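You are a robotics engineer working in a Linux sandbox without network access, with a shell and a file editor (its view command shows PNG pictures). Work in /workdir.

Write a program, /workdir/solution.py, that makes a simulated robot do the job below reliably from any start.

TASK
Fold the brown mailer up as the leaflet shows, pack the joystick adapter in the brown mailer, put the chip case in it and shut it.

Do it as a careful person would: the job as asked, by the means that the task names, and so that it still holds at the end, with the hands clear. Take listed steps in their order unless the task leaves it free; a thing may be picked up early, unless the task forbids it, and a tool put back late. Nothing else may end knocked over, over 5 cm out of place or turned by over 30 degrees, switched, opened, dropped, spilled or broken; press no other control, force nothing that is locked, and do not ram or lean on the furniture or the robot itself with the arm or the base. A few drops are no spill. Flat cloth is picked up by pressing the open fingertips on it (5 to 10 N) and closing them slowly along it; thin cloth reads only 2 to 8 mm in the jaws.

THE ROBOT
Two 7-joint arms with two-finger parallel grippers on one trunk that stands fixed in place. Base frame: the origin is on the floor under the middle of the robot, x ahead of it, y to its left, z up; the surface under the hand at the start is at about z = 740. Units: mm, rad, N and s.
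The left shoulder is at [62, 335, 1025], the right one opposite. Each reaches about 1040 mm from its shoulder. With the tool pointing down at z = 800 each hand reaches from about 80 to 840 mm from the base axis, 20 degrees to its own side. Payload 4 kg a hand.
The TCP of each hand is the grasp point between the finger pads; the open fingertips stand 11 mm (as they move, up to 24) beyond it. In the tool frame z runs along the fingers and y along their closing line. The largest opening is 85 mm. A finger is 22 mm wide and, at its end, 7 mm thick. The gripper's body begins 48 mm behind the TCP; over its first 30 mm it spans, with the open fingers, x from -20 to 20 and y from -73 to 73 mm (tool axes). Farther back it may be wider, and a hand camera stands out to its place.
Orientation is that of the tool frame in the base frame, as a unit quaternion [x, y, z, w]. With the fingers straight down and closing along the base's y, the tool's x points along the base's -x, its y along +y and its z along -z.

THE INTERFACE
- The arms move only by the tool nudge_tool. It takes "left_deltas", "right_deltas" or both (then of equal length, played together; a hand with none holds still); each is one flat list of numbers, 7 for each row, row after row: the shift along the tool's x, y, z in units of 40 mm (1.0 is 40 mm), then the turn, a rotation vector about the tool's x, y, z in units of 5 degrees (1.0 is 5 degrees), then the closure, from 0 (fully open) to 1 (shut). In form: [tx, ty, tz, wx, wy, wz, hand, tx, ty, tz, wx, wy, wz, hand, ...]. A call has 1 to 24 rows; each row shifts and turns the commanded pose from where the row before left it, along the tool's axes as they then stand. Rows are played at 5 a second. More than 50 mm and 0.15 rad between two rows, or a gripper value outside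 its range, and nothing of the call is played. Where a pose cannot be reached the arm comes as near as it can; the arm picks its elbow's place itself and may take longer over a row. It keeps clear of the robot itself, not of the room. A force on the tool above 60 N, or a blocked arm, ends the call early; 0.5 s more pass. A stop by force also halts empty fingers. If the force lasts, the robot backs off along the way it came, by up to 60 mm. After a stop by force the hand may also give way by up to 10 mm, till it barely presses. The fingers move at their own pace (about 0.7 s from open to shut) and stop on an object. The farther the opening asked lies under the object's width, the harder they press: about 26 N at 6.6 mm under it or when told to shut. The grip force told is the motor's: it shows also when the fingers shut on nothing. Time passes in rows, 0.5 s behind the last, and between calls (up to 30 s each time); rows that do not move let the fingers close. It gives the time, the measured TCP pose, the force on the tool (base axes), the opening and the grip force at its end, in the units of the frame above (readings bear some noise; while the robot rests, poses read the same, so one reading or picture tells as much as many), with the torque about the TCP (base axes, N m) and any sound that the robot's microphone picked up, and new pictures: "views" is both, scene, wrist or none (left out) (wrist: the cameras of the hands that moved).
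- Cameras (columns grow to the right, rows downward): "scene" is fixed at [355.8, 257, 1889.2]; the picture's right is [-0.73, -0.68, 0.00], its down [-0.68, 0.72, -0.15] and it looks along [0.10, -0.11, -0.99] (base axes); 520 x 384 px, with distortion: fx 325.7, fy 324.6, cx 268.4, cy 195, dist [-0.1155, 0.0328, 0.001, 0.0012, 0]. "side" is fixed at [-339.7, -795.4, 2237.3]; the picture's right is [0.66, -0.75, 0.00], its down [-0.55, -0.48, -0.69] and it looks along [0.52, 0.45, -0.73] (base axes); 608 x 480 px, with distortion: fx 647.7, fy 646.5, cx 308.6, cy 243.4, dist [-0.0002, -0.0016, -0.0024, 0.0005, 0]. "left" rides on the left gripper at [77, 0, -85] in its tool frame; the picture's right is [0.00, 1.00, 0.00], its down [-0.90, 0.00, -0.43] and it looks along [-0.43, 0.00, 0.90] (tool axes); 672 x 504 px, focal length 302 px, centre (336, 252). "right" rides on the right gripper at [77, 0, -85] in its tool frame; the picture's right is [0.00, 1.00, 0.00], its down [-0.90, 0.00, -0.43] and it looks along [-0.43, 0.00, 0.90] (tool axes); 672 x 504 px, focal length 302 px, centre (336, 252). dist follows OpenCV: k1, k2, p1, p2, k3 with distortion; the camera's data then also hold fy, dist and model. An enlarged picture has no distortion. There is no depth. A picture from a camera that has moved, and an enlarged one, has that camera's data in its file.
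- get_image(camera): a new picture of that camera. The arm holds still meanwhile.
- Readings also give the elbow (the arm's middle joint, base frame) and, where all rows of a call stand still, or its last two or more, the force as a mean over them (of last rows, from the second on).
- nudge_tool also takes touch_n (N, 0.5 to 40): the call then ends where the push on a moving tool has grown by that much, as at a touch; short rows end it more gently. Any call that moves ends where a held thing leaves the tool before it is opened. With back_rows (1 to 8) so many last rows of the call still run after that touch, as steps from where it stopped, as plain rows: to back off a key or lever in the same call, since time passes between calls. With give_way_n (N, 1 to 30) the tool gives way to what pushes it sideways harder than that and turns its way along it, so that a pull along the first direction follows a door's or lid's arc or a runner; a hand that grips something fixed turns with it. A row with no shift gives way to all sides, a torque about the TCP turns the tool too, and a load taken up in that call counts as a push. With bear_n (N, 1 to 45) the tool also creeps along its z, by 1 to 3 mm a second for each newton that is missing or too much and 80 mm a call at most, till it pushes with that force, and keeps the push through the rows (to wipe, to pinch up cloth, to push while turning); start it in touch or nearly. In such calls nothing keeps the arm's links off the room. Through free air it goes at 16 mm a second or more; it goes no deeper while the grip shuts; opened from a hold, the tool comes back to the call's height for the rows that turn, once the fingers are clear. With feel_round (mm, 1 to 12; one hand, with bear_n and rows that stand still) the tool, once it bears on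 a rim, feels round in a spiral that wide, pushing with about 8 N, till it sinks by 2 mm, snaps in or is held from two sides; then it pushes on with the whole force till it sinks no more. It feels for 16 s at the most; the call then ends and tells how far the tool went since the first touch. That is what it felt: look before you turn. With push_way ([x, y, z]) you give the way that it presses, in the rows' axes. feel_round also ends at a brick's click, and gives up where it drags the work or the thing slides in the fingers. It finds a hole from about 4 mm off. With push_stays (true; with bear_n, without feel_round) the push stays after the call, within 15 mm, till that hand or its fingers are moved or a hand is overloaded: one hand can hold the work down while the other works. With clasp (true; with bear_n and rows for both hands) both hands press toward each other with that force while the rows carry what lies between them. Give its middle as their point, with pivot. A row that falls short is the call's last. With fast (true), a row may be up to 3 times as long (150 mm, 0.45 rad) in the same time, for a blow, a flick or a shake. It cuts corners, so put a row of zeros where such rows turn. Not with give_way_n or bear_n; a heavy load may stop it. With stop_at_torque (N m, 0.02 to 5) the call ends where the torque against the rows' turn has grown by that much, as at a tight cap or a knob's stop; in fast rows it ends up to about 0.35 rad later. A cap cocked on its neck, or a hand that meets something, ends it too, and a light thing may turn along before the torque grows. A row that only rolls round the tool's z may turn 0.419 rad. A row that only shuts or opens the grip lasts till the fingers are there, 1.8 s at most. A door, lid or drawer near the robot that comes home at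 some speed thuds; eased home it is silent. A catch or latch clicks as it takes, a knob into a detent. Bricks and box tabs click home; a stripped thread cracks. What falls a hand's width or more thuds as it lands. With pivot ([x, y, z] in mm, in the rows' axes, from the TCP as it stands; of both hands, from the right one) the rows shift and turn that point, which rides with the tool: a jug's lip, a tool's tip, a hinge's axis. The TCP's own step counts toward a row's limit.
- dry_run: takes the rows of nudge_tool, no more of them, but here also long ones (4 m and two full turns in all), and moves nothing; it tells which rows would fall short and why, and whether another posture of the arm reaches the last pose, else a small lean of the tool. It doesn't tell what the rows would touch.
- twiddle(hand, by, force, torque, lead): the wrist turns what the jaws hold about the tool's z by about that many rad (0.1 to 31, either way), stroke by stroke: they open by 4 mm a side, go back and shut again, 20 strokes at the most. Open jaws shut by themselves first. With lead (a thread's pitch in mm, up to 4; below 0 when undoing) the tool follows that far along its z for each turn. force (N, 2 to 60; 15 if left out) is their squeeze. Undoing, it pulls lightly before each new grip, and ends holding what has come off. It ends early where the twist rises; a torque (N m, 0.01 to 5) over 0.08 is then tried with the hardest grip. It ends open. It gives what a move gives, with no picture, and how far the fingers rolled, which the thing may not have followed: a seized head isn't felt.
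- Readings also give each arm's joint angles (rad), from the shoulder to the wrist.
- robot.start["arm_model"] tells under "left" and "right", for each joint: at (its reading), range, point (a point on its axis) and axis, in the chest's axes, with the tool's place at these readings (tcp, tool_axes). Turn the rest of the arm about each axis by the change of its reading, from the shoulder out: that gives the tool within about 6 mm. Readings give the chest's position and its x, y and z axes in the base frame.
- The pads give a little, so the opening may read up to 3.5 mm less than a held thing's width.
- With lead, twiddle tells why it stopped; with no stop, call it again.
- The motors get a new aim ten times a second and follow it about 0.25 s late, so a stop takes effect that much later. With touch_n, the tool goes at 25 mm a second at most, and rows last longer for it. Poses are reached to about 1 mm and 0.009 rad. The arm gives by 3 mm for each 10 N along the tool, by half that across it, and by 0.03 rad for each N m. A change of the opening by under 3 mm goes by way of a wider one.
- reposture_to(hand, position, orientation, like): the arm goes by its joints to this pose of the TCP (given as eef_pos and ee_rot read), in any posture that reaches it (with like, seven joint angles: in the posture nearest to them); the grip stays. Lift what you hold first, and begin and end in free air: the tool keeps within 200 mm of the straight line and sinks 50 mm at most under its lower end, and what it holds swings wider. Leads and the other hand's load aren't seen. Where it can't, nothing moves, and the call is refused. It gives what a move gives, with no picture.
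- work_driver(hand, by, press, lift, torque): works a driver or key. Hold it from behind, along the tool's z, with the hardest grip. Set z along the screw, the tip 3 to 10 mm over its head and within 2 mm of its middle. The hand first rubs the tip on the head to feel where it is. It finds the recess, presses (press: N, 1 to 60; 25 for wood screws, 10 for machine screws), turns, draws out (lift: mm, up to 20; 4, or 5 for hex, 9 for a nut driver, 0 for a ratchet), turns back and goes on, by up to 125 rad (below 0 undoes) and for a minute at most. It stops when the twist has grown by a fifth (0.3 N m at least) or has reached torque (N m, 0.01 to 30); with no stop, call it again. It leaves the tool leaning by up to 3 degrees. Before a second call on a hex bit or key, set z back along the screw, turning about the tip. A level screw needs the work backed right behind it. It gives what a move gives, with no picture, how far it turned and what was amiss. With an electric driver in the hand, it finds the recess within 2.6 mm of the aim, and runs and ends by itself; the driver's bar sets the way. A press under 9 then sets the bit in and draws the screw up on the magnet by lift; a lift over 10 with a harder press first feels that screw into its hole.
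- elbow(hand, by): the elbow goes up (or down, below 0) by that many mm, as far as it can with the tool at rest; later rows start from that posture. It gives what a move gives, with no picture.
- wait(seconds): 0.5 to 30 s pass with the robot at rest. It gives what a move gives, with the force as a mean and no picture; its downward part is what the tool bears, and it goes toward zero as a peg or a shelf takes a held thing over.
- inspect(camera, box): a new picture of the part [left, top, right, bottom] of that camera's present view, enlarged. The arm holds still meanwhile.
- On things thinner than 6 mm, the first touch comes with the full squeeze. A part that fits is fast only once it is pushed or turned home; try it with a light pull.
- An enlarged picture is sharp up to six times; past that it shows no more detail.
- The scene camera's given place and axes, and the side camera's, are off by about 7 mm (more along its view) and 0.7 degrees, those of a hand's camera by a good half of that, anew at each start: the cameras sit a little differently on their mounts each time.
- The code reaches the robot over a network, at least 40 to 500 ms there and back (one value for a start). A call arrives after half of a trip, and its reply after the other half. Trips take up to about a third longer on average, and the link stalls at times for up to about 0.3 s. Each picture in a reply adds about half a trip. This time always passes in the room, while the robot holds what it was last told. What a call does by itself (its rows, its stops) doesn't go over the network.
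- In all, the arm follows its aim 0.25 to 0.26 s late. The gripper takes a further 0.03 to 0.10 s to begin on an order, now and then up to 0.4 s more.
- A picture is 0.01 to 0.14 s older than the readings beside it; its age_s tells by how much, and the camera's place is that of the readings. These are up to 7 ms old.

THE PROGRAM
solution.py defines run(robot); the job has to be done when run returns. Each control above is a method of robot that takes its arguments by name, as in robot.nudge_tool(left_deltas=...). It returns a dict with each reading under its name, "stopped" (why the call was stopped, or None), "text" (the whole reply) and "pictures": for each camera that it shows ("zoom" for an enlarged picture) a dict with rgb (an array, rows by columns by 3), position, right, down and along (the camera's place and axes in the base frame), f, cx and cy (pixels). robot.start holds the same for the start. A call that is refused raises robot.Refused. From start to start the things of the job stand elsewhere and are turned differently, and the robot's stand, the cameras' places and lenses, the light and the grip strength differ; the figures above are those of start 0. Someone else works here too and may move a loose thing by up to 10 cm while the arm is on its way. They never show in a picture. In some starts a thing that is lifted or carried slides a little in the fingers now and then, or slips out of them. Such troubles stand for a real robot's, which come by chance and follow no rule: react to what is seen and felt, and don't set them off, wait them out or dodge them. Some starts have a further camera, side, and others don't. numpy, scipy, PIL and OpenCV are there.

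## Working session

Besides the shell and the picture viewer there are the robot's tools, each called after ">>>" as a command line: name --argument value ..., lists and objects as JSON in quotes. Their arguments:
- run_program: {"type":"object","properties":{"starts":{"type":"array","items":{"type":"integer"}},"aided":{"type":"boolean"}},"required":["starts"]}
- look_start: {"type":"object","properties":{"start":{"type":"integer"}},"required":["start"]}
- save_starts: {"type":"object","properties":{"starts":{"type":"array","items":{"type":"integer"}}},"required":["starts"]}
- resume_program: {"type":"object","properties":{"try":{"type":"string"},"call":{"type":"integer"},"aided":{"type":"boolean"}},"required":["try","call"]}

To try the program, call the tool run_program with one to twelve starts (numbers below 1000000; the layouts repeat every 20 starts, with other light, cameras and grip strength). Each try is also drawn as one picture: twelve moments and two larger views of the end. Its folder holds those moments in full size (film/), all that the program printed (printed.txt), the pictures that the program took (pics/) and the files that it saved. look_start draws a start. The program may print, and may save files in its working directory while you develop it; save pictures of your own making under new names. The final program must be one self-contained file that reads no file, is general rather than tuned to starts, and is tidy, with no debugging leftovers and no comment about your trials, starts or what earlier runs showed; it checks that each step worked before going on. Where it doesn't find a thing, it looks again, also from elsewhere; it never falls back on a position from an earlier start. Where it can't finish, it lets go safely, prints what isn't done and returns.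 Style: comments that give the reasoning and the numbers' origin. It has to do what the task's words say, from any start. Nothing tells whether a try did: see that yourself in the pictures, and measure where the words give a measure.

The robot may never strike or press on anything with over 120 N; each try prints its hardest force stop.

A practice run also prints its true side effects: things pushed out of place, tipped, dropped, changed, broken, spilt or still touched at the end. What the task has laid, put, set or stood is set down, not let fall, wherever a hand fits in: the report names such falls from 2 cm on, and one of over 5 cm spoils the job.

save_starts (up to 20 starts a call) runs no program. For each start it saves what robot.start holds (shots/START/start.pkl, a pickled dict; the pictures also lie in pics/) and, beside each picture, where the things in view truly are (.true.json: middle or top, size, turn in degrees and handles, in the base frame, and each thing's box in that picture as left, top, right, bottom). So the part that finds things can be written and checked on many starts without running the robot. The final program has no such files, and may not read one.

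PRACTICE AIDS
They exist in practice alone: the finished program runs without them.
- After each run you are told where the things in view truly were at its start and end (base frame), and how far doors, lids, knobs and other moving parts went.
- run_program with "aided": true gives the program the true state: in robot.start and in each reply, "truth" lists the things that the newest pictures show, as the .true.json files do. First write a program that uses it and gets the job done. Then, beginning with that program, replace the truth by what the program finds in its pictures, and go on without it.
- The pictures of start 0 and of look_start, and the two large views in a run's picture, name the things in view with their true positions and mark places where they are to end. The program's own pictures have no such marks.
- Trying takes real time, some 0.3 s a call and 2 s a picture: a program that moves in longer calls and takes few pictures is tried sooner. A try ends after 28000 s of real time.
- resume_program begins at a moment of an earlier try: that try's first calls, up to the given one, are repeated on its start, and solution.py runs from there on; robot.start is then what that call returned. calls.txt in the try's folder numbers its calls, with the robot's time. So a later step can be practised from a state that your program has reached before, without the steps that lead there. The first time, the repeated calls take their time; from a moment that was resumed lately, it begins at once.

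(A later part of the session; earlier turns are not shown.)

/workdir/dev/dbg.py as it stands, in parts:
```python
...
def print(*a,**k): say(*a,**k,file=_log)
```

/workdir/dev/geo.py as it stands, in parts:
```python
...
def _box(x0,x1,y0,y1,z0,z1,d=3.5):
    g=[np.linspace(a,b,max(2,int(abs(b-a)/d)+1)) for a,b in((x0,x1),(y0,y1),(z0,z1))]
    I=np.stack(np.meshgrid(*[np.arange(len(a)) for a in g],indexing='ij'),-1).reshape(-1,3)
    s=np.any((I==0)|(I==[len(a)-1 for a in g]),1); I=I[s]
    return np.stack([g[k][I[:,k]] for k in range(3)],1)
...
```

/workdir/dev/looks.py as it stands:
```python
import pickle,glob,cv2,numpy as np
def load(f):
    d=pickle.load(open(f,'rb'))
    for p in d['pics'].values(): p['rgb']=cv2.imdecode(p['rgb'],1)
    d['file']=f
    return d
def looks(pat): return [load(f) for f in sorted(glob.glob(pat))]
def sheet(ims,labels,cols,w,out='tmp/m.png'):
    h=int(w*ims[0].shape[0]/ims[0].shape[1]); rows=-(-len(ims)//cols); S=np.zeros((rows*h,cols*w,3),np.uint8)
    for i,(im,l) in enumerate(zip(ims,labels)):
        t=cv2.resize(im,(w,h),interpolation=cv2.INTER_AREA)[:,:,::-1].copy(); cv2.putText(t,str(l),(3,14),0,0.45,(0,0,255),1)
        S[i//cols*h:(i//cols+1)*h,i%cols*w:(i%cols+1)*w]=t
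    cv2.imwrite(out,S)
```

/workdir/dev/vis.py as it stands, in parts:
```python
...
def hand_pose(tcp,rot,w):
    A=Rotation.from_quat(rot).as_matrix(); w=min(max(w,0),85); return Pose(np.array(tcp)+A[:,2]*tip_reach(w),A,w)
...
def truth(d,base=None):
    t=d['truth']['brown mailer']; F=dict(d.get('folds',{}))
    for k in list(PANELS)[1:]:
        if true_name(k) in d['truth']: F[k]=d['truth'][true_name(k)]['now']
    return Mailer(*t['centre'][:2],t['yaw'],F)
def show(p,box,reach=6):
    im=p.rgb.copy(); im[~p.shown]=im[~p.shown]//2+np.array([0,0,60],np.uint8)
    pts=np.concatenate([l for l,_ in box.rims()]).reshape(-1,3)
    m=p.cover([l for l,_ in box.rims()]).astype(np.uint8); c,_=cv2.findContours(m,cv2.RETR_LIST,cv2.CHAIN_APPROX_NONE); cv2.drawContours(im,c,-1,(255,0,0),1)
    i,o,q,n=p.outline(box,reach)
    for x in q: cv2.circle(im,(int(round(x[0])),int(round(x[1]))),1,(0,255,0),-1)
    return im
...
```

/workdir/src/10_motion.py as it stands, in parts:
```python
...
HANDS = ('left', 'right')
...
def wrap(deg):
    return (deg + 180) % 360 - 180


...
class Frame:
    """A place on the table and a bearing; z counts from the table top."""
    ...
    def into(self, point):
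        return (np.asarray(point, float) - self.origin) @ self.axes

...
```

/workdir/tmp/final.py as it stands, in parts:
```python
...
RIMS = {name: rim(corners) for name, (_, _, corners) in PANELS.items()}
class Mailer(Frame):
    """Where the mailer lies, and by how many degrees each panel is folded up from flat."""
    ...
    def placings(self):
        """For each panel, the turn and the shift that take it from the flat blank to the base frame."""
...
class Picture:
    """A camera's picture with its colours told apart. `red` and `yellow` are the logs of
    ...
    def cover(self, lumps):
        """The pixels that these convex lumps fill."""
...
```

View /workdir/tmp/m.png

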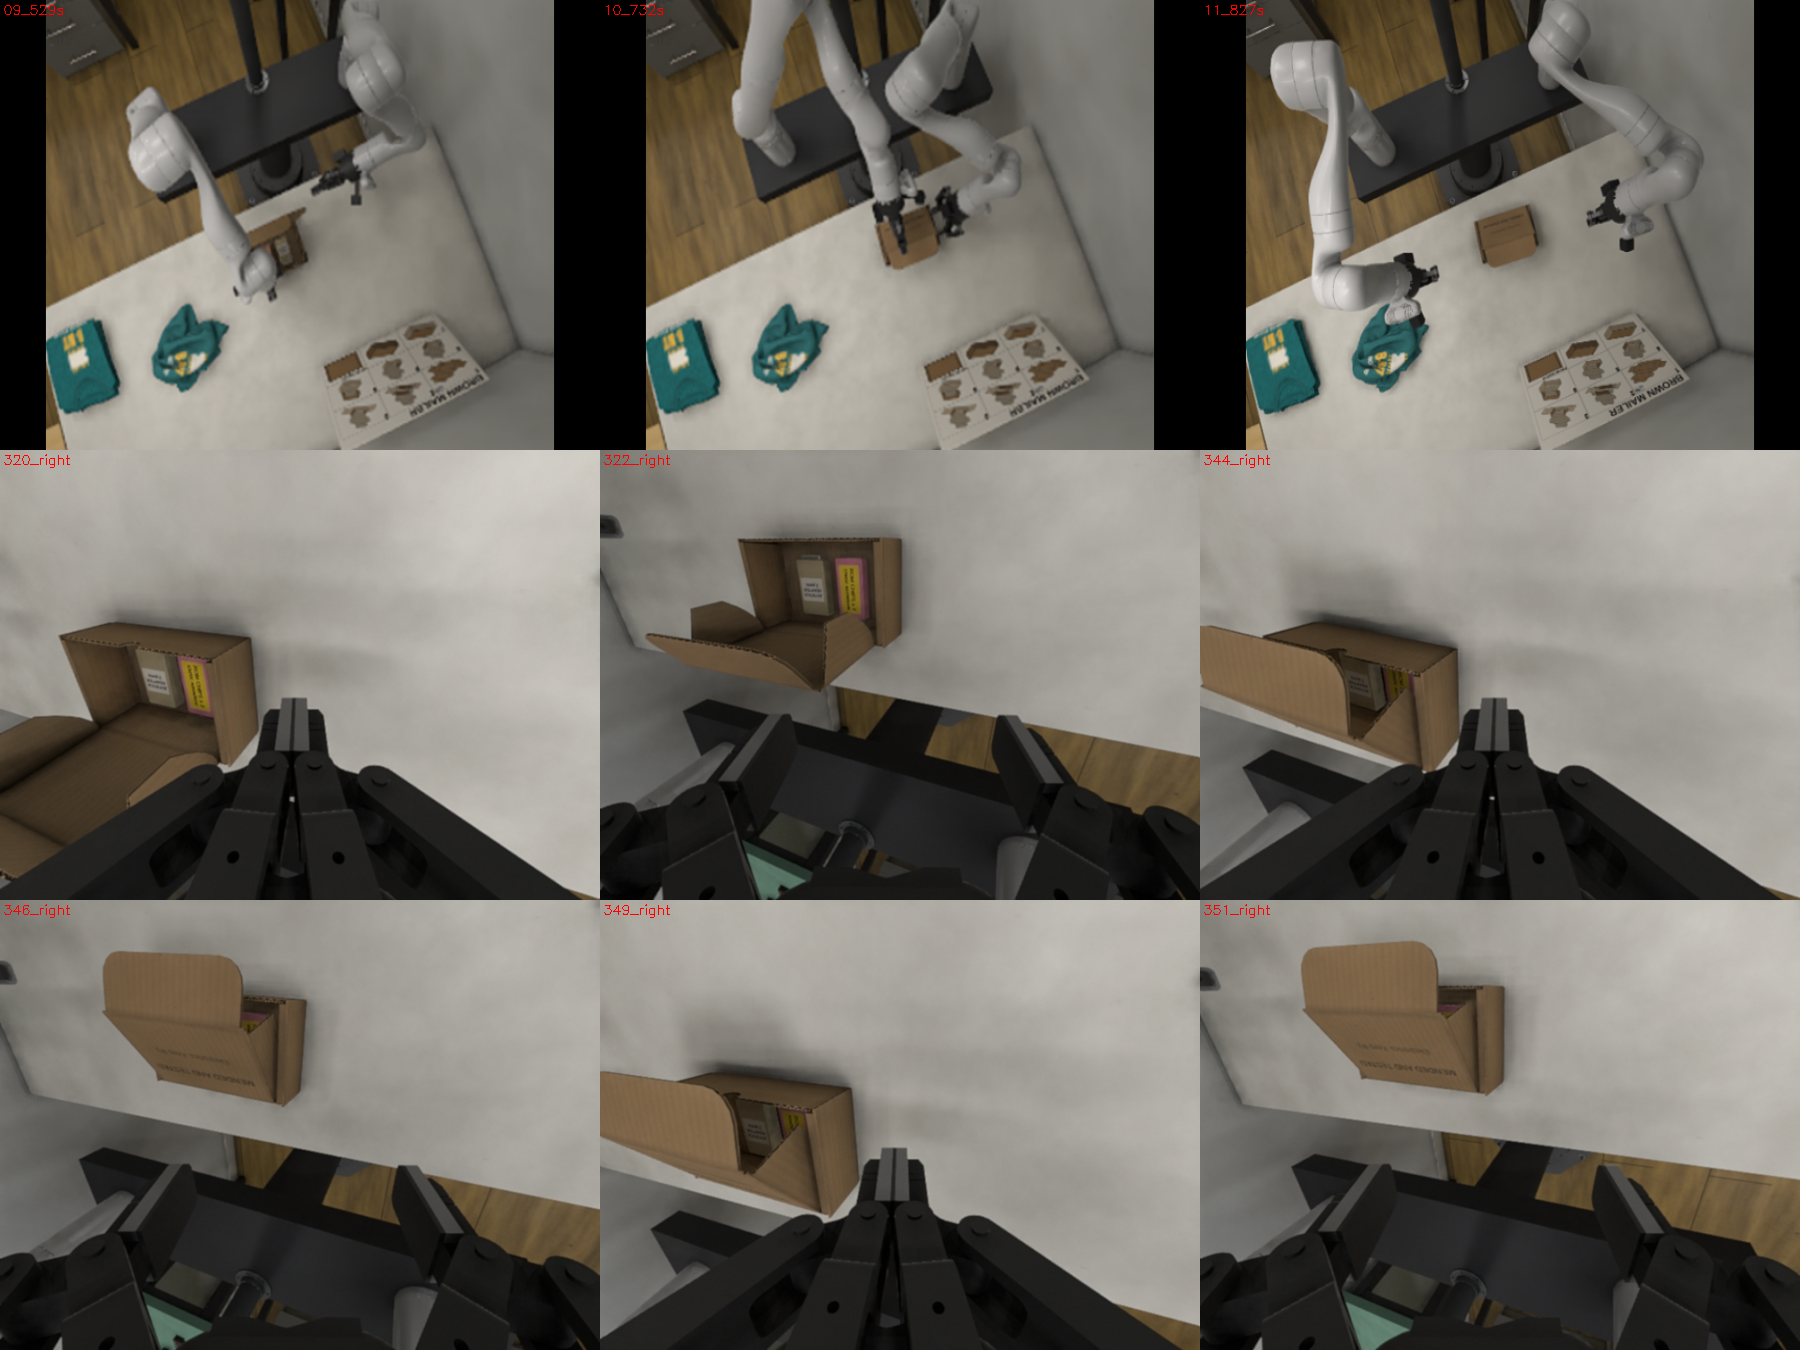

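```bash
cd /workdir; cat > dev/v2.py <<'EOF'
# offline helpers for the look_NN_*.pkl files of runs >= 047
import sys; sys.path.insert(0,'/workdir/dev')
from vis import *
def load2(f):
    d=pickle.load(open(f,'rb')); d['file']=f; P=[]
    for v in d['views']:
        data=dict(v['data'],rgb=cv2.imdecode(v['data']['rgb'],1))
        p=Picture(v['camera'],data,{h:hand_pose(*g) for h,g in v['grippers'].items()},np.array(v['mount'],float)); p.rgb=data['rgb']; p.mount=np.array(v['mount'],float); P.append(p)
    d['P']=P
    if 'prior' in d: d['box']=Mailer(*d['prior'],d['folds'])
    return d
def look(run,n): return load2(glob.glob(f'/workdir/runs/{run}/look_{n:02d}_*.pkl')[0])
def tag(k): return k[:2] if isinstance(k,str) else k[0][0]+''.join('+' if x>0 else '-' for x in k[1:])
def err(b,d):
    t=d['truth'].get('brown mailer')
    return np.r_[Frame(*t['centre'][:2],t['yaw']).into(b.origin)[:2],wrap(b.yaw-t['yaw'])] if t else np.full(3,np.nan)
EOF
grep -E "^(@|==|Try|  mounts)" runs/047_start7/log.txt | cut -c1-220; echo; grep -E "^(@|==|Try|  mounts)" runs/047_start11/log.txt | cut -c1-220
```

```text
== 0 find the blank and the things to pack try 0 #0 0s
  mounts {'left': array([ 0.3, -0.7,  1.2,  0.1, -0.1, -0. ]), 'right': array([0., 0., 0., 0., 0., 0.]), 'scene': array([ 2. , -0.7,  7.7, -0.3, -0.5, -0.1])} 0.91 err[-0.9  0.9] -0.7
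@1 joys tol12 483,490,58 ([478.0, 489.0, 748.0], -122.0, 0)
@2 chip tol12 620,-91,8 ([627.0, -94.0, 748.0], 8.0, 0)
== 1 clear the work place try 0 #3 4s
@3 chip tol12 628,-90,8 ([627.0, -94.0, 748.0], 8.0, 0)
@4 chip tol12 420,-366,90 ([416.0, -365.0, 748.0], -90.0, 0)
== 2 bring the blank to the work place try 0 #12 33s
@5 NO MAILER
Trying again: the blank is not under the hands
@6 512,212,-61.6 s0.70 cpu0.2 err[ 0.3 -1.1] -0.6 fr=0/0 ba=0/-0 li=0/-0 tu=0
== 2 bring the blank to the work place try 1 #33 58s
@7 NO MAILER
Trying again: the blank is not under the hands
@8 512,212,-61.6 s0.69 cpu0.3 err[ 0.3 -1.3] -0.6 fr=0/0 ba=0/-0 li=0/-0 tu=0
== 2 bring the blank to the work place try 2 #49 79s
@9 NO MAILER
Trying again: the blank is not under the hands
@10 512,212,-61.6 s0.70 cpu0.4 err[ 0.5 -1.1] -0.6 fr=0/0 ba=0/-0 li=0/-0 tu=0
== 2 bring the blank to the work place try 3 #65 99s
@11 NO MAILER
Trying again: the blank is not under the hands
@12 512,212,-61.6 s0.68 cpu0.3 err[ 0.3 -1.2] -0.6 fr=0/0 ba=0/-0 li=0/-0 tu=0

== 0 find the blank and the things to pack try 0 #0 0s
  mounts {'left': array([-0. , -0. ,  8.5,  0.2, -0.2,  0.1]), 'right': array([0., 0., 0., 0., 0., 0.]), 'scene': array([ -1.9,   0.9, -10.9,  -0.2,  -0.1,  -0.4])} 0.97 err[3. 0.] -0.4
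@1 joys tol12 785,421,93 ([785.0, 424.0, 748.0], 94.0, 0)
@2 chip tol12 610,-170,9 ([609.0, -160.0, 748.0], -170.0, 0)
== 1 clear the work place try 0 #2 3s
@3 chip tol12 609,-163,9 ([609.0, -160.0, 748.0], -170.0, 0)
@4 chip tol12 474,-366,90 ([477.0, -366.0, 748.0], 90.0, 0)
== 2 bring the blank to the work place try 0 #11 32s
@5 562,176,-88.7 s0.58 cpu0.8 err[-1.2 -1. ] -0.7 fr=0/0 ba=0/-0 li=0/-0 tu=0
@6 585,-10,-179.4 s0.49 cpu0.9 err[-2.3  0.8] -0.4 fr=0/0 ba=0/0 li=0/-0 tu=0
  mounts {'left': array([ 3. , -0.8,  9.2,  0.2,  0.1, -0. ]), 'right': array([-0.3, -0.4, -9.4, -0.1, -0.1, -0.2]), 'scene': array([ -1.9,   0.9, -10.9,  -0.2,  -0.1,  -0.4])} 0.88 err[0.1 0.9] -0.6
== 3 fold up the back wall try 0 #43 79s
@7 585,-11,-179.7 s0.74 cpu0.7 err[-0.4  1. ] -0.7 fr=0/0 ba=91/89 li=-14/-13 tu=8/8
== 4 fold up the front wall try 0 #73 150s
@8 587,-12,-180.0 s0.76 cpu0.8 err[0.1 1.3] -0.0 fr=88/86 ba=84/82 li=-14/-13 tu=8/9
== 5 fold in the left ears try 0 #97 208s
@9 497,-62,89.9 s0.67 cpu0.4 err[-1.2  0.6] -0.1 fr=91/90 ba=83/82 li=-16/-13 tu=10
@10 498,-62,90.0 s0.69 cpu0.9 err[-1.3  0.3] 0.0 fr=91/90 ba=82/78 li=-20/-13 tu=10 e++=88/86 e+-=88/88
== 6 fold in the right ears try 0 #121 258s
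@11 496,-11,89.6 s0.83 cpu0.3 err[-1.   1.1] -0.4 fr=89/90 ba=78/78 li=-13/-13 tu=9 e--=-1/-9
@12 496,-11,89.6 s0.92 cpu1.1 err[-0.5  1.2] -0.4 fr=89/90 ba=74/72 li=-14/-13 tu=10 e-+=88/85 e--=88/88
== 7 stand the back wall upright try 0 #145 307s
@13 496,-10,89.6 s0.90 cpu0.7 err[-0.5  1.1] -0.4 fr=90/90 ba=91/91 li=-11/-11 tu=8
== 8 roll and lock the right side wall try 0 #152 320s
@14 496,-10,90.0 s0.93 cpu1.3 err[-0.   1.4] 0.0 fr=90/90 ba=88/87 li=-13/-12 tu=9 o-=90/90 t-=82/82 i-=98/97
== 9 roll and lock the left side wall try 0 #170 358s
@15 497,-131,89.7 s0.62 cpu1.5 err[-1.2  1.4] -0.3 fr=89/90 ba=91/87 li=-16/-12 tu=2
@16 497,-133,88.9 s0.62 cpu7.5 err[-1.8  1. ] -1.1 fr=90/90 ba=87/87 li=-10/-12 tu=1 o+=90/90 t+=82/81 i+=98/98
== 10 pack the joystick adapter try 0 #202 424s
@17 joys tol12 783,423,94 ([785.0, 424.0, 748.0], 94.0, 0)
@18 joys tol12 708,345,93 ([712.0, 346.0, 748.0], 94.0, 0)
@19 498,-132,89.4 s0.58 cpu1.3 err[-0.9  0.2] -0.6 fr=90/90 ba=89/87 li=-15/-12 tu=10/9
== 11 pack the chip case try 0 #226 477s
@20 chip tol12 474,-368,90 ([477.0, -366.0, 748.0], 90.0, 0)
@21 chip tol12 539,-332,90 ([540.0, -334.0, 748.0], 90.0, 0)
@22 chip tol12 538,-334,90 ([540.0, -334.0, 748.0], 90.0, 0)
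@23 497,-132,89.6 s0.95 cpu0.4 err[-0.7  0.9] -0.4 fr=90/90 ba=87 li=-12/-12 tu=9/9
== 12 fold the tuck flap try 0 #245 511s
@24 498,-131,89.5 s0.62 cpu1.5 err[-1.2 -0.4] -0.5 fr=90/90 ba=89/87 li=-15/-12 tu=10
@25 498,-131,89.5 s0.57 cpu3.3 err[-1.   0.8] -0.5 fr=90/90 ba=90/87 li=-16/-11 tu=54
== 13 fold in the left wing try 0 #275 559s
@26 498,-131,89.7 s0.59 cpu4.1 err[-1.1  0.6] -0.3 fr=90/90 ba=95/91 li=-20/-15 tu=54 w+=0
== 13 fold in the left wing try 1 #287 583s
@27 498,-131,89.5 s0.48 cpu4.5 err[-1.3  1. ] -0.5 fr=91/90 ba=96/91 li=-21/-15 tu=54 w+=1
== 13 fold in the left wing try 2 #298 606s
@28 498,-131,89.4 s0.56 cpu4.6 err[-0.9  0.7] -0.6 fr=91/90 ba=95/91 li=-20/-15 tu=54 w+=0
== 13 fold in the left wing try 3 #309 631s
@29 498,-131,89.5 s0.58 cpu3.8 err[-1.   0.6] -0.5 fr=92/90 ba=95/91 li=-20/-15 tu=54 w+=1
```

```bash
cd /workdir; cat > /tmp/a.py <<'EOF'
import sys; sys.path.insert(0,'dev')
from v2 import *
ims=[];L=[]
for run,n in (('047_start7',5),('047_start11',26),('047_start11',6)):
    d=look(run,n); b=truth(d)
    for p in d['P']:
        ims.append(show(p,b)); L.append(f'{run} {n} {p.camera}')
        m=np.zeros_like(p.rgb); m[p.card]=(200,120,0); m[p.plain]=(255,255,255); m[~p.shown]=(0,0,90); ims.append(m); L.append('cls')
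sheet(ims,L,4,480)
EOF
python3 /tmp/a.py
```

```text
(no output)
```

View /workdir/tmp/m.png

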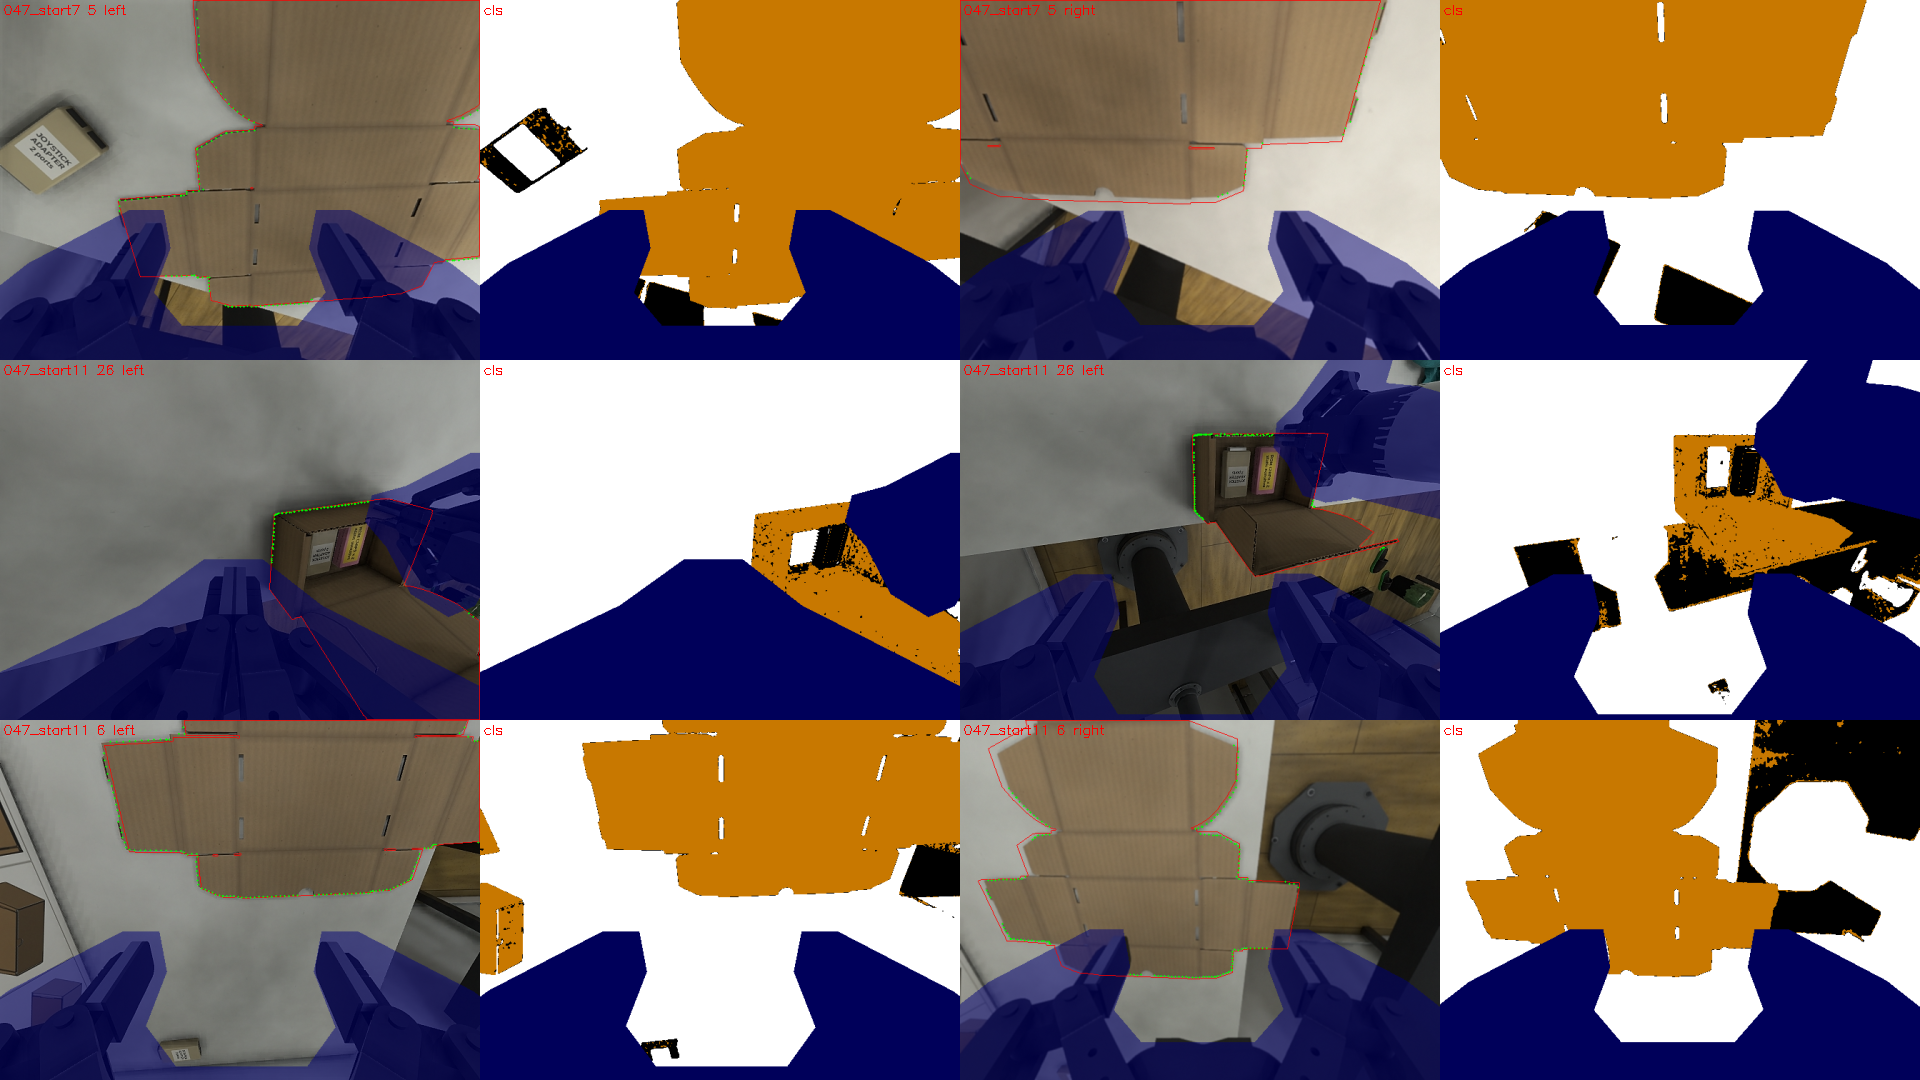

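```bash
cd /workdir; cat > /tmp/a.py <<'EOF'
import sys; sys.path.insert(0,'dev')
from v2 import *
import scipy.ndimage as ni
for s in (0,4,11,13,15):
  for cam in HANDS:
    W=[];D=[];B=[];Fw=[];Fd=[]
    for f in sorted(glob.glob(f'runs/047_start{s}/look_*_box.pkl')):
        d=load2(f)
        if 'brown mailer' not in d['truth'] or d['folds']['outer',1]<50: continue
        b=truth(d)
        for p in d['P']:
            if p.camera!=cam: continue
            pl=b.placings()
            m=p.cover([RIMS[n][0]@pl[n][0].T+pl[n][1] for n in ('lid','tuck')]); m=ni.binary_erosion(m,iterations=6)&p.shown
            W.append((p.red+p.yellow)[m]); D.append((p.red-.75*p.yellow)[m]); B.append(p.rgb.mean(2)[m])
    W,D,B=map(np.concatenate,(W,D,B)); q=lambda x:np.percentile(x,[2,20,50,80,98]).round(2)
    np.set_printoptions(precision=2)
    print(s,cam,'warm',q(W),'dev',q(D),'bright',q(B).round())
EOF
python3 /tmp/a.py
```

```text
0 left warm [0.41 0.43 0.44 0.47 0.51] dev [-0.06 -0.04 -0.03 -0.02  0.01] bright [40. 51. 57. 64. 99.]
0 right warm [0.41 0.45 0.47 0.48 0.51] dev [-0.06 -0.03 -0.01 -0.01  0.01] bright [ 33.  62.  86.  92. 100.]
4 left warm [0.41 0.43 0.45 0.49 0.55] dev [-0.08 -0.05 -0.03 -0.02 -0.  ] bright [28. 40. 52. 60. 68.]
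4 right warm [0.41 0.45 0.47 0.48 0.53] dev [-0.05 -0.02 -0.01 -0.    0.01] bright [ 36.  78.  93. 101. 107.]
11 left warm [0.39 0.41 0.42 0.44 0.52] dev [-0.05 -0.03 -0.02 -0.01  0.  ] bright [35. 50. 60. 65. 72.]
11 right warm [0.39 0.41 0.42 0.43 0.44] dev [-0.05 -0.04 -0.03 -0.02 -0.01] bright [62. 66. 76. 78. 81.]
13 left warm [0.41 0.43 0.45 0.48 0.53] dev [-0.05 -0.04 -0.03 -0.01  0.01] bright [44. 56. 64. 70. 98.]
13 right warm [0.43 0.47 0.5  0.57 0.65] dev [-0.08 -0.05 -0.03 -0.01  0.  ] bright [23. 39. 59. 76. 87.]
15 left warm [0.41 0.44 0.46 0.48 0.52] dev [-0.06 -0.04 -0.03 -0.02 -0.  ] bright [ 46.  61.  70.  80. 115.]
15 right warm [0.42 0.47 0.5  0.54 0.6 ] dev [-0.07 -0.05 -0.03 -0.01  0.01] bright [ 32.  52.  77. 106. 120.]
```

```bash
cd /workdir; for s in 0 13 15 4; do echo "#### $s"; grep -E "^(@|Try|  mounts)" runs/047_start$s/log.txt | sed -e 's/array//g' -e 's/cpu//' | cut -c1-170 | head -34; done
```

```text
#### 0
  mounts {'left': ([-0.2,  0.4,  3.6,  0.2, -0.1,  0.1]), 'right': ([0., 0., 0., 0., 0., 0.]), 'scene': ([  1.4,   2. , -14.4,   0.5,  -0.2,  -0.5])} 0.84 err[ 2.2 -1.2] 
@1 joys tol12 460,453,143 ([461.0, 457.0, 748.0], 143.0, 0)
@2 chip tol12 551,-115,121 ([545.0, -115.0, 748.0], 120.0, 0)
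@3 chip tol12 541,-121,120 ([545.0, -115.0, 748.0], 120.0, 0)
@4 chip tol12 424,-369,90 ([432.0, -365.0, 748.0], 90.0, 0)
@5 526,216,-36.2 s0.47 1.0 err[-0.1 -3.4] -1.2 fr=0/0 ba=0/-0 li=0/-0 tu=0/-0
@6 545,-12,-138.9 s0.54 1.0 err[-1.6  0.9] 0.1 fr=0/0 ba=0/0 li=0/-0 tu=0
@7 546,-12,-138.9 s0.62 1.1 err[-2.1  2. ] 0.1 fr=0/0 ba=0/0 li=0/-0 tu=0
@8 543,-12,-179.9 s0.60 0.9 err[-2.3  1.2] 0.1 fr=0/0 ba=0/-0 li=0/0 tu=0
  mounts {'left': ([ 1.2,  1.5,  3.9,  0.1,  0. , -0.3]), 'right': ([-1.8, -4.5, -7.9,  0.1,  0.2, -0. ]), 'scene': ([  1.4,   2. , -14.4,   0.5,  -0.2,  -0.5])} 0.89 err
@9 543,-11,-180.3 s0.75 0.7 err[-0.3  0.2] -0.3 fr=0/0 ba=93/91 li=-6/-2 tu=8/8
@10 544,-13,-180.3 s0.72 0.6 err[0.2 0.6] -0.3 fr=91/84 ba=85/83 li=-5/-2 tu=8/8
@11 479,-61,89.8 s0.76 0.4 err[0.1 0.5] -0.2 fr=90/90 ba=82/80 li=-3/-2 tu=6
@12 479,-61,89.9 s0.75 0.9 err[-0.2  0.1] -0.1 fr=91/90 ba=81/78 li=-5/-2 tu=7 e++=88/89 e+-=88/87
@13 478,-13,89.7 s0.91 0.5 err[-1.3  0.9] -0.3 fr=90/90 ba=79/79 li=-1/-2 tu=7
@14 478,-13,89.7 s0.94 1.2 err[-0.8  1.6] -0.3 fr=89/90 ba=76/75 li=-2/-2 tu=7 e-+=89/85 e--=88/87
@15 479,-13,89.7 s0.93 0.4 err[-0.7  1.5] -0.3 fr=90/90 ba=90/90 li=-0/-0 tu=8
@16 479,-13,90.2 s0.91 1.5 err[-0.5  1. ] 0.2 fr=90/90 ba=86/86 li=-0/-0 tu=8 o-=90/90 t-=82/82 i-=98/97
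@17 478,-129,89.7 s0.67 0.3 err[0.3 1. ] -0.3 fr=90/90 ba=87/86 li=-0/-0 tu=8
@18 479,-131,89.3 s0.61 5.2 err[-0.3  0.3] -0.7 fr=90/90 ba=86/86 li=2/-0 tu=8 o+=90 t+=82/84 i+=98/95
@19 joys tol12 460,457,143 ([461.0, 457.0, 748.0], 143.0, 0)
@20 joys tol12 460,329,143 ([462.0, 333.0, 748.0], 143.0, 0)
@21 479,-131,89.7 s0.64 1.6 err[-0.1 -0.1] -0.3 fr=90/90 ba=85/86 li=1/-0 tu=8/8
@22 chip tol12 429,-365,90 ([432.0, -365.0, 748.0], 90.0, 0)
@23 478,-131,89.9 s0.94 0.4 err[0.1 0.6] -0.1 fr=89/90 ba=86 li=0/-0 tu=8/8
@24 481,-134,89.6 s0.69 0.4 err[-0.5  0.4] -0.4 fr=90/90 ba=85/86 li=1/-0 tu=8
@25 480,-134,89.5 s0.60 2.9 err[-0.3  0.7] -0.5 fr=90/90 ba=85/86 li=2/0 tu=57
@26 480,-134,89.6 s0.62 3.3 err[-0.9 -0.4] -0.4 fr=91/90 ba=90/90 li=-2/-4 tu=57 w+=88
@27 480,-5,90.3 s0.89 0.4 err[1.1 1.4] 0.3 fr=89/90 ba=91/90 li=-5/-3 tu=57
@28 479,-5,89.6 s0.89 0.8 err[0.8 2.4] -0.4 fr=87/88 ba=89/90 li=-3/-4 tu=56 w-=88
@29 480,-6,89.7 s0.88 0.4 err[0.  0.3] -0.3 fr=88/88 ba=90 li=-2/-2 tu=56/57 e+-=78/90
@30 461,-10,88.7 s0.83 1.8 err[-0.1  1.7] -0.3 fr=64/88 ba=92 li=53/54 tu=46/44 e+-=79/90 e--=78/90
@31 461,-10,88.7 s0.85 0.4 err[-0.1  1.6] -0.3 fr=68/88 ba=92 li=53/54 tu=45/44 e+-=79/90 e--=78/90
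@32 460,-11,88.1 s0.84 1.5 err[-0.2  0.7] 0.1 fr=67/88 ba=92 li=53/54 tu=54/52 e+-=79/90 e--=78/90
#### 13
  mounts {'left': ([-0.7,  0.3,  6.9,  0.1, -0. ,  0.5]), 'right': ([ 0.9, -1.4,  8.7, -0.2,  0.2, -0.3]), 'scene': ([  0.6,   0.2, -14.4,   0.1,   0. ,  -0.3])} 0.95 err
@1 joys tol12 519,420,5 ([519.0, 412.0, 748.0], 4.0, 0)
@2 chip tol12 473,-203,72 ([474.0, -206.0, 748.0], -108.0, 0)
@3 chip tol12 418,-192,72 ([418.0, -189.0, 748.0], -108.0, 0)
@4 chip tol12 407,-188,72 ([410.0, -186.0, 748.0], -108.0, 0)
@5 chip tol12 340,-366,90 ([343.0, -364.0, 748.0], -90.0, 0)
@6 467,42,33.1 s0.64 1.0 err[-1.2  1.7] 0.1 fr=0/0 ba=0/-0 li=0/-0 tu=0/-0
@7 416,-9,-21.1 s0.76 0.3 err[-1.7  0.1] -0.1 fr=0/0 ba=0/-0 li=0/0 tu=0
@8 420,-10,-21.1 s0.90 0.2 err[1.8 0.9] -0.1 fr=0/0 ba=0/-0 li=0/0 tu=0
@9 356,-15,-109.1 s0.81 0.3 err[ 3.4 -0.3] -0.1 fr=0/0 ba=0/-0 li=0/0 tu=0
@10 357,-14,-109.4 s0.89 0.3 err[2.3 0.4] -0.4 fr=0/0 ba=0/-0 li=0/0 tu=0
@11 413,-11,-180.0 s0.83 0.2 err[4.2 0.9] 0.0 fr=0/0 ba=0/-0 li=0/0 tu=0
  mounts {'left': ([-3.1,  0.5,  9. ,  0.2,  0. ,  0.4]), 'right': ([-2.2,  1.7,  9. , -0.6,  0.2, -0.4]), 'scene': ([  0.6,   0.2, -14.4,   0.1,   0. ,  -0.3])} 0.93 err
@12 417,-10,-180.1 s0.93 0.6 err[-0.3 -0.1] -0.1 fr=0/0 ba=93/91 li=-4/-1 tu=8/8
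@13 417,-11,-180.0 s0.89 0.8 err[ 1.  -0.1] 0.0 fr=87/88 ba=84/82 li=-3/-1 tu=8/8
@14 454,-61,89.5 s0.85 0.4 err[0.3 0.6] -0.5 fr=91/90 ba=81/82 li=-0/-1 tu=7
@15 455,-61,89.6 s0.88 1.0 err[0.3 0.4] -0.4 fr=91/90 ba=79/78 li=-2/-1 tu=8 e++=89/86 e+-=87/86
@16 454,-9,89.8 s0.88 0.4 err[0.3 1.2] -0.2 fr=91/90 ba=78/79 li=1/-1 tu=6
@17 454,-9,90.2 s0.92 1.1 err[0.1 1.3] 0.2 fr=90/90 ba=78/79 li=0/-1 tu=7 e-+=88/86 e--=88/86
@18 453,-9,90.2 s0.93 0.8 err[0.2 1.6] 0.2 fr=90/90 ba=89/89 li=0/-0 tu=7
@19 454,-9,90.3 s0.94 1.4 err[1.4 1.4] 0.3 fr=90/90 ba=87/87 li=1/-0 tu=7 o-=90/90 t-=82/81 i-=98/98
@20 455,-132,90.2 s0.81 0.4 err[-0.6  0.3] 0.2 fr=90/90 ba=87/87 li=1/-0 tu=7
@21 455,-131,89.7 s0.79 1.5 err[-0.   0.4] -0.3 fr=91/90 ba=86/87 li=1/-0 tu=7 o+=90 t+=82/82 i+=98/97
@22 joys tol12 518,417,4 ([519.0, 412.0, 748.0], 4.0, 0)
@23 joys tol12 521,334,3 ([520.0, 330.0, 748.0], 4.0, 0)
@24 455,-131,89.8 s0.73 0.4 err[-0.3  0.3] -0.2 fr=90/90 ba=86/87 li=1/-0 tu=7/8
@25 chip tol12 339,-364,90 ([343.0, -364.0, 748.0], -90.0, 0)
@26 454,-131,90.1 s0.95 0.4 err[0.1 1.1] 0.1 fr=90/90 ba=86 li=1/-0 tu=7/8
@27 455,-130,89.5 s0.84 0.2 err[-1.3  1.3] -0.5 fr=90/90 ba=86/87 li=1/-0 tu=8
@28 455,-130,89.8 s0.89 0.7 err[0.2 0.8] -0.2 fr=90/90 ba=86/87 li=1/-0 tu=54
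@29 455,-130,89.7 s0.90 0.7 err[-0.1  0.9] -0.3 fr=90/90 ba=90/90 li=-4/-4 tu=54 w+=88
@30 453,-9,90.0 s0.94 0.4 err[0.8 0.8] 0.0 fr=90/90 ba=90/90 li=-3/-3 tu=54
@31 453,-9,90.0 s0.96 0.5 err[1.3 2.1] 0.0 fr=90/90 ba=90/90 li=-4/-3 tu=55 w-=87
@32 453,-9,90.0 s0.93 0.4 err[0.6 1.6] 0.0 fr=90/90 ba=90 li=-2/-3 tu=54/56
#### 15
  mounts {'left': ([ 2.8, -2. ,  3.3,  0. , -0.1,  0. ]), 'right': ([-2.5,  2.8,  1.3,  0.3,  0.3, -0.1]), 'scene': ([ -0. ,   4.4, -12.2,   0.5,  -0.1,  -0.2])} 0.97 err
@1 joys tol12 554,401,142 ([553.0, 405.0, 748.0], 142.0, 0)
@2 chip tol12 325,-150,144 ([325.0, -147.0, 748.0], 144.0, 0)
@3 chip tol12 320,-149,144 ([325.0, -147.0, 748.0], 144.0, 0)
@4 chip tol12 341,-361,90 ([345.0, -364.0, 748.0], 90.0, 0)
@5 378,134,-113.5 s0.79 0.3 err[ 2.9 -0.9] -0.5 fr=0/0 ba=0/-0 li=0/-0 tu=0/-0
@6 413,-10,-179.2 s0.75 0.3 err[4.3 0.7] -0.2 fr=0/0 ba=0/0 li=0/-0 tu=0
  mounts {'left': ([ 5.7, -3. ,  3.7,  0. , -0.1, -0.2]), 'right': ([-1.2,  1.3,  0.7,  0.3,  0. , -0.2]), 'scene': ([ -0. ,   4.4, -12.2,   0.5,  -0.1,  -0.2])} 0.95 err
@7 418,-9,-179.6 s0.91 0.8 err[-0.1 -1.5] -0.6 fr=0/0 ba=93/92 li=-4/-2 tu=8/8
@8 418,-10,-179.4 s0.78 0.5 err[ 0.1 -0.4] -0.4 fr=87/85 ba=83/81 li=0/2 tu=8/10
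@9 455,-60,89.9 s0.87 0.4 err[0.5 0.2] -0.1 fr=90/89 ba=81/81 li=1/2 tu=11
@10 456,-61,89.8 s0.81 1.1 err[0.4 0.5] -0.2 fr=90/89 ba=80/79 li=1/2 tu=11 e++=88/88 e+-=88/87
@11 454,-10,89.8 s0.89 0.4 err[0.2 0.7] -0.2 fr=90/90 ba=79/80 li=3/2 tu=9
@12 454,-10,89.7 s0.91 1.2 err[0.2 0.8] -0.3 fr=90/90 ba=78/78 li=2/2 tu=10 e-+=89/87 e--=88/86
@13 454,-10,89.8 s0.94 0.8 err[0.4 0.9] -0.2 fr=90/90 ba=89/89 li=2/2 tu=10
@14 455,-9,89.8 s0.95 1.5 err[1.1 0.8] -0.2 fr=91/90 ba=87/88 li=1/-1 tu=10 o-=90/90 t-=82/81 i-=98/98
@15 455,-131,89.4 s0.85 0.4 err[0.9 0.1] -0.6 fr=90/90 ba=88/88 li=-0/-0 tu=9
@16 455,-130,89.3 s0.78 1.3 err[0.5 0.4] -0.7 fr=90/90 ba=88/88 li=0/-0 tu=11 o+=90 t+=82/81 i+=98/99
@17 joys tol12 553,406,141 ([553.0, 405.0, 748.0], 142.0, 0)
@18 joys tol12 552,332,142 ([554.0, 335.0, 748.0], 142.0, 0)
@19 455,-131,89.3 s0.71 0.4 err[0.4 0.3] -0.7 fr=90/90 ba=88/88 li=-1/-1 tu=10/10
@20 chip tol12 342,-364,90 ([345.0, -364.0, 748.0], 90.0, 0)
@21 455,-131,89.6 s0.93 0.4 err[0.1 0.5] -0.4 fr=91/90 ba=87 li=0/-1 tu=11/10
@22 455,-129,89.7 s0.83 0.3 err[-0.5  0.1] -0.3 fr=90/90 ba=88/88 li=-1/-1 tu=10
@23 455,-129,89.7 s0.84 0.6 err[-0.2  0.3] -0.3 fr=90/90 ba=88/88 li=1/0 tu=53
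@24 455,-129,89.7 s0.85 0.8 err[-0.3  0.3] -0.3 fr=90/90 ba=90/90 li=-4/-4 tu=54 w+=88
@25 454,-10,90.1 s0.95 0.3 err[0.7 1. ] 0.1 fr=90/90 ba=90/90 li=-2/-3 tu=54
@26 454,-10,90.2 s0.94 0.8 err[0.8 1. ] 0.2 fr=90/90 ba=90/90 li=-3/-4 tu=54 w-=88
@27 454,-10,90.0 s0.91 0.5 err[0.6 0.7] 0.0 fr=90/90 ba=90 li=-3/-4 tu=54/55
@28 455,-11,89.6 s0.91 1.2 err[-0.1  0.4] -0.4 fr=90/89 ba=91 li=86/91 tu=90/88
#### 4
  mounts {'left': ([ 0.5, -1.1, -3. , -0. , -0. , -0. ]), 'right': ([0., 0., 0., 0., 0., 0.]), 'scene': ([ -0.3,   3.5, -19. ,   0.8,  -0.1,  -0.1])} 0.96 err[-0.8  2.7] 
@1 joys tol12 546,485,107 ([540.0, 497.0, 748.0], 127.0, 0)
@2 chip tol12 653,-33,70 ([657.0, -33.0, 748.0], 71.0, 0)
@3 chip tol12 660,-33,72 ([657.0, -33.0, 748.0], 71.0, 0)
@4 chip tol12 371,-364,90 ([368.0, -365.0, 748.0], 90.0, 0)
@5 509,220,-100.6 s0.49 1.1 err[-2.7  1.4] 0.4 fr=0/0 ba=0/-0 li=0/-0 tu=0/-0
@6 488,-18,-179.9 s0.61 0.7 err[-2.3  7.7] 0.1 fr=0/0 ba=0/-0 li=0/0 tu=0
  mounts {'left': ([ 4.5, -3.4, -3.9, -0. ,  0.5, -0.2]), 'right': ([2.1, 4.4, 4. , 0.3, 0.1, 0.3]), 'scene': ([ -0.3,   3.5, -19. ,   0.8,  -0.1,  -0.1])} 0.89 err[-0.2 
@7 489,-10,-179.7 s0.77 0.7 err[-0.7 -0.5] 0.3 fr=0/0 ba=93/91 li=-4/-1 tu=8/8
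@8 490,-12,-179.9 s0.64 1.9 err[-0.7  0.4] 0.1 fr=86/87 ba=84/82 li=-2/-1 tu=8/12
@9 481,-57,89.7 s0.76 0.4 err[0.6 0.1] -0.3 fr=90/89 ba=82/82 li=0/-1 tu=5
@10 481,-57,89.8 s0.75 0.8 err[ 0.6 -0.1] -0.2 fr=90/90 ba=78/78 li=0/-1 tu=7 e++=88/85 e+-=88/89
@11 479,-10,90.0 s0.89 0.4 err[-1.8  1.3] -0.0 fr=89/90 ba=78/78 li=-2/-1 tu=12
@12 479,-10,90.2 s0.91 1.0 err[-0.6  1.4] 0.2 fr=90/90 ba=78/78 li=-2/-1 tu=12 e-+=88/88 e--=88/88
@13 479,-10,90.0 s0.95 0.7 err[-0.6  1.3] 0.0 fr=90/90 ba=89/90 li=1/-0 tu=11
@14 479,-7,89.6 s0.90 1.4 err[1.7 2.3] -0.4 fr=88/90 ba=89/89 li=-0/-1 tu=10 o-=90/90 t-=82/82 i-=98/97
@15 481,-131,89.7 s0.69 0.3 err[ 0.7 -1.1] -0.3 fr=90/90 ba=89/89 li=0/-1 tu=9
@16 481,-132,89.7 s0.68 1.4 err[-1.2 -0.1] -0.3 fr=90/90 ba=89/89 li=1/-1 tu=8 o+=90 t+=82/81 i+=98/98
@17 joys tol12 540,496,127 ([540.0, 497.0, 748.0], 127.0, 0)
@18 joys tol12 536,333,127 ([538.0, 334.0, 748.0], 127.0, 0)
@19 481,-132,89.9 s0.70 0.4 err[-0.6 -0. ] -0.1 fr=89/90 ba=89/89 li=-1/-2 tu=8/11 e--=78/90
@20 chip tol12 364,-365,90 ([368.0, -365.0, 748.0], 90.0, 0)
@21 480,-132,90.0 s0.96 0.4 err[-0.6  1.3] 0.0 fr=90/90 ba=88 li=-1/-2 tu=10/11
@22 480,-131,89.6 s0.69 0.5 err[-1.6 -0.3] -0.4 fr=89/90 ba=88/89 li=-1/-2 tu=8
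@23 480,-131,89.7 s0.59 2.7 err[-1.5 -0.5] -0.3 fr=89/90 ba=88/89 li=1/-1 tu=55
@24 480,-130,89.6 s0.62 2.6 err[-1.4 -0.4] -0.4 fr=90/90 ba=91/91 li=-3/-3 tu=53 w+=88
@25 478,-7,89.8 s0.96 0.3 err[-0.2  1.4] -0.2 fr=90/90 ba=89/91 li=-1/-3 tu=54
@26 478,-8,90.1 s0.98 0.7 err[-0.3  1.3] 0.1 fr=90/90 ba=92/91 li=-5/-3 tu=55 w-=88
@27 477,-8,90.5 s0.97 0.4 err[0.1 1.6] 0.5 fr=89/90 ba=91 li=-3/-3 tu=55/56
@28 470,-10,87.0 s0.96 1.4 err[-0.4  1.5] 0.0 fr=88/90 ba=93 li=52/54 tu=47/46
@29 471,-10,87.1 s0.97 0.4 err[-0.5  1.2] 0.1 fr=90/90 ba=92 li=52/54 tu=47/46
@30 470,-11,86.7 s0.98 1.9 err[-0.   1.6] -0.3 fr=91/90 ba=92 li=53/54 tu=54/52
@31 471,-10,86.8 s0.98 0.4 err[0.5 1.3] -0.2 fr=90/90 ba=92 li=53/54 tu=54/52 w+=99/91
@32 466,-13,84.1 s0.98 1.4 err[-0.4  1.1] 0.1 fr=89/91 ba=93 li=52/54 tu=51/49 e+-=81/90
```

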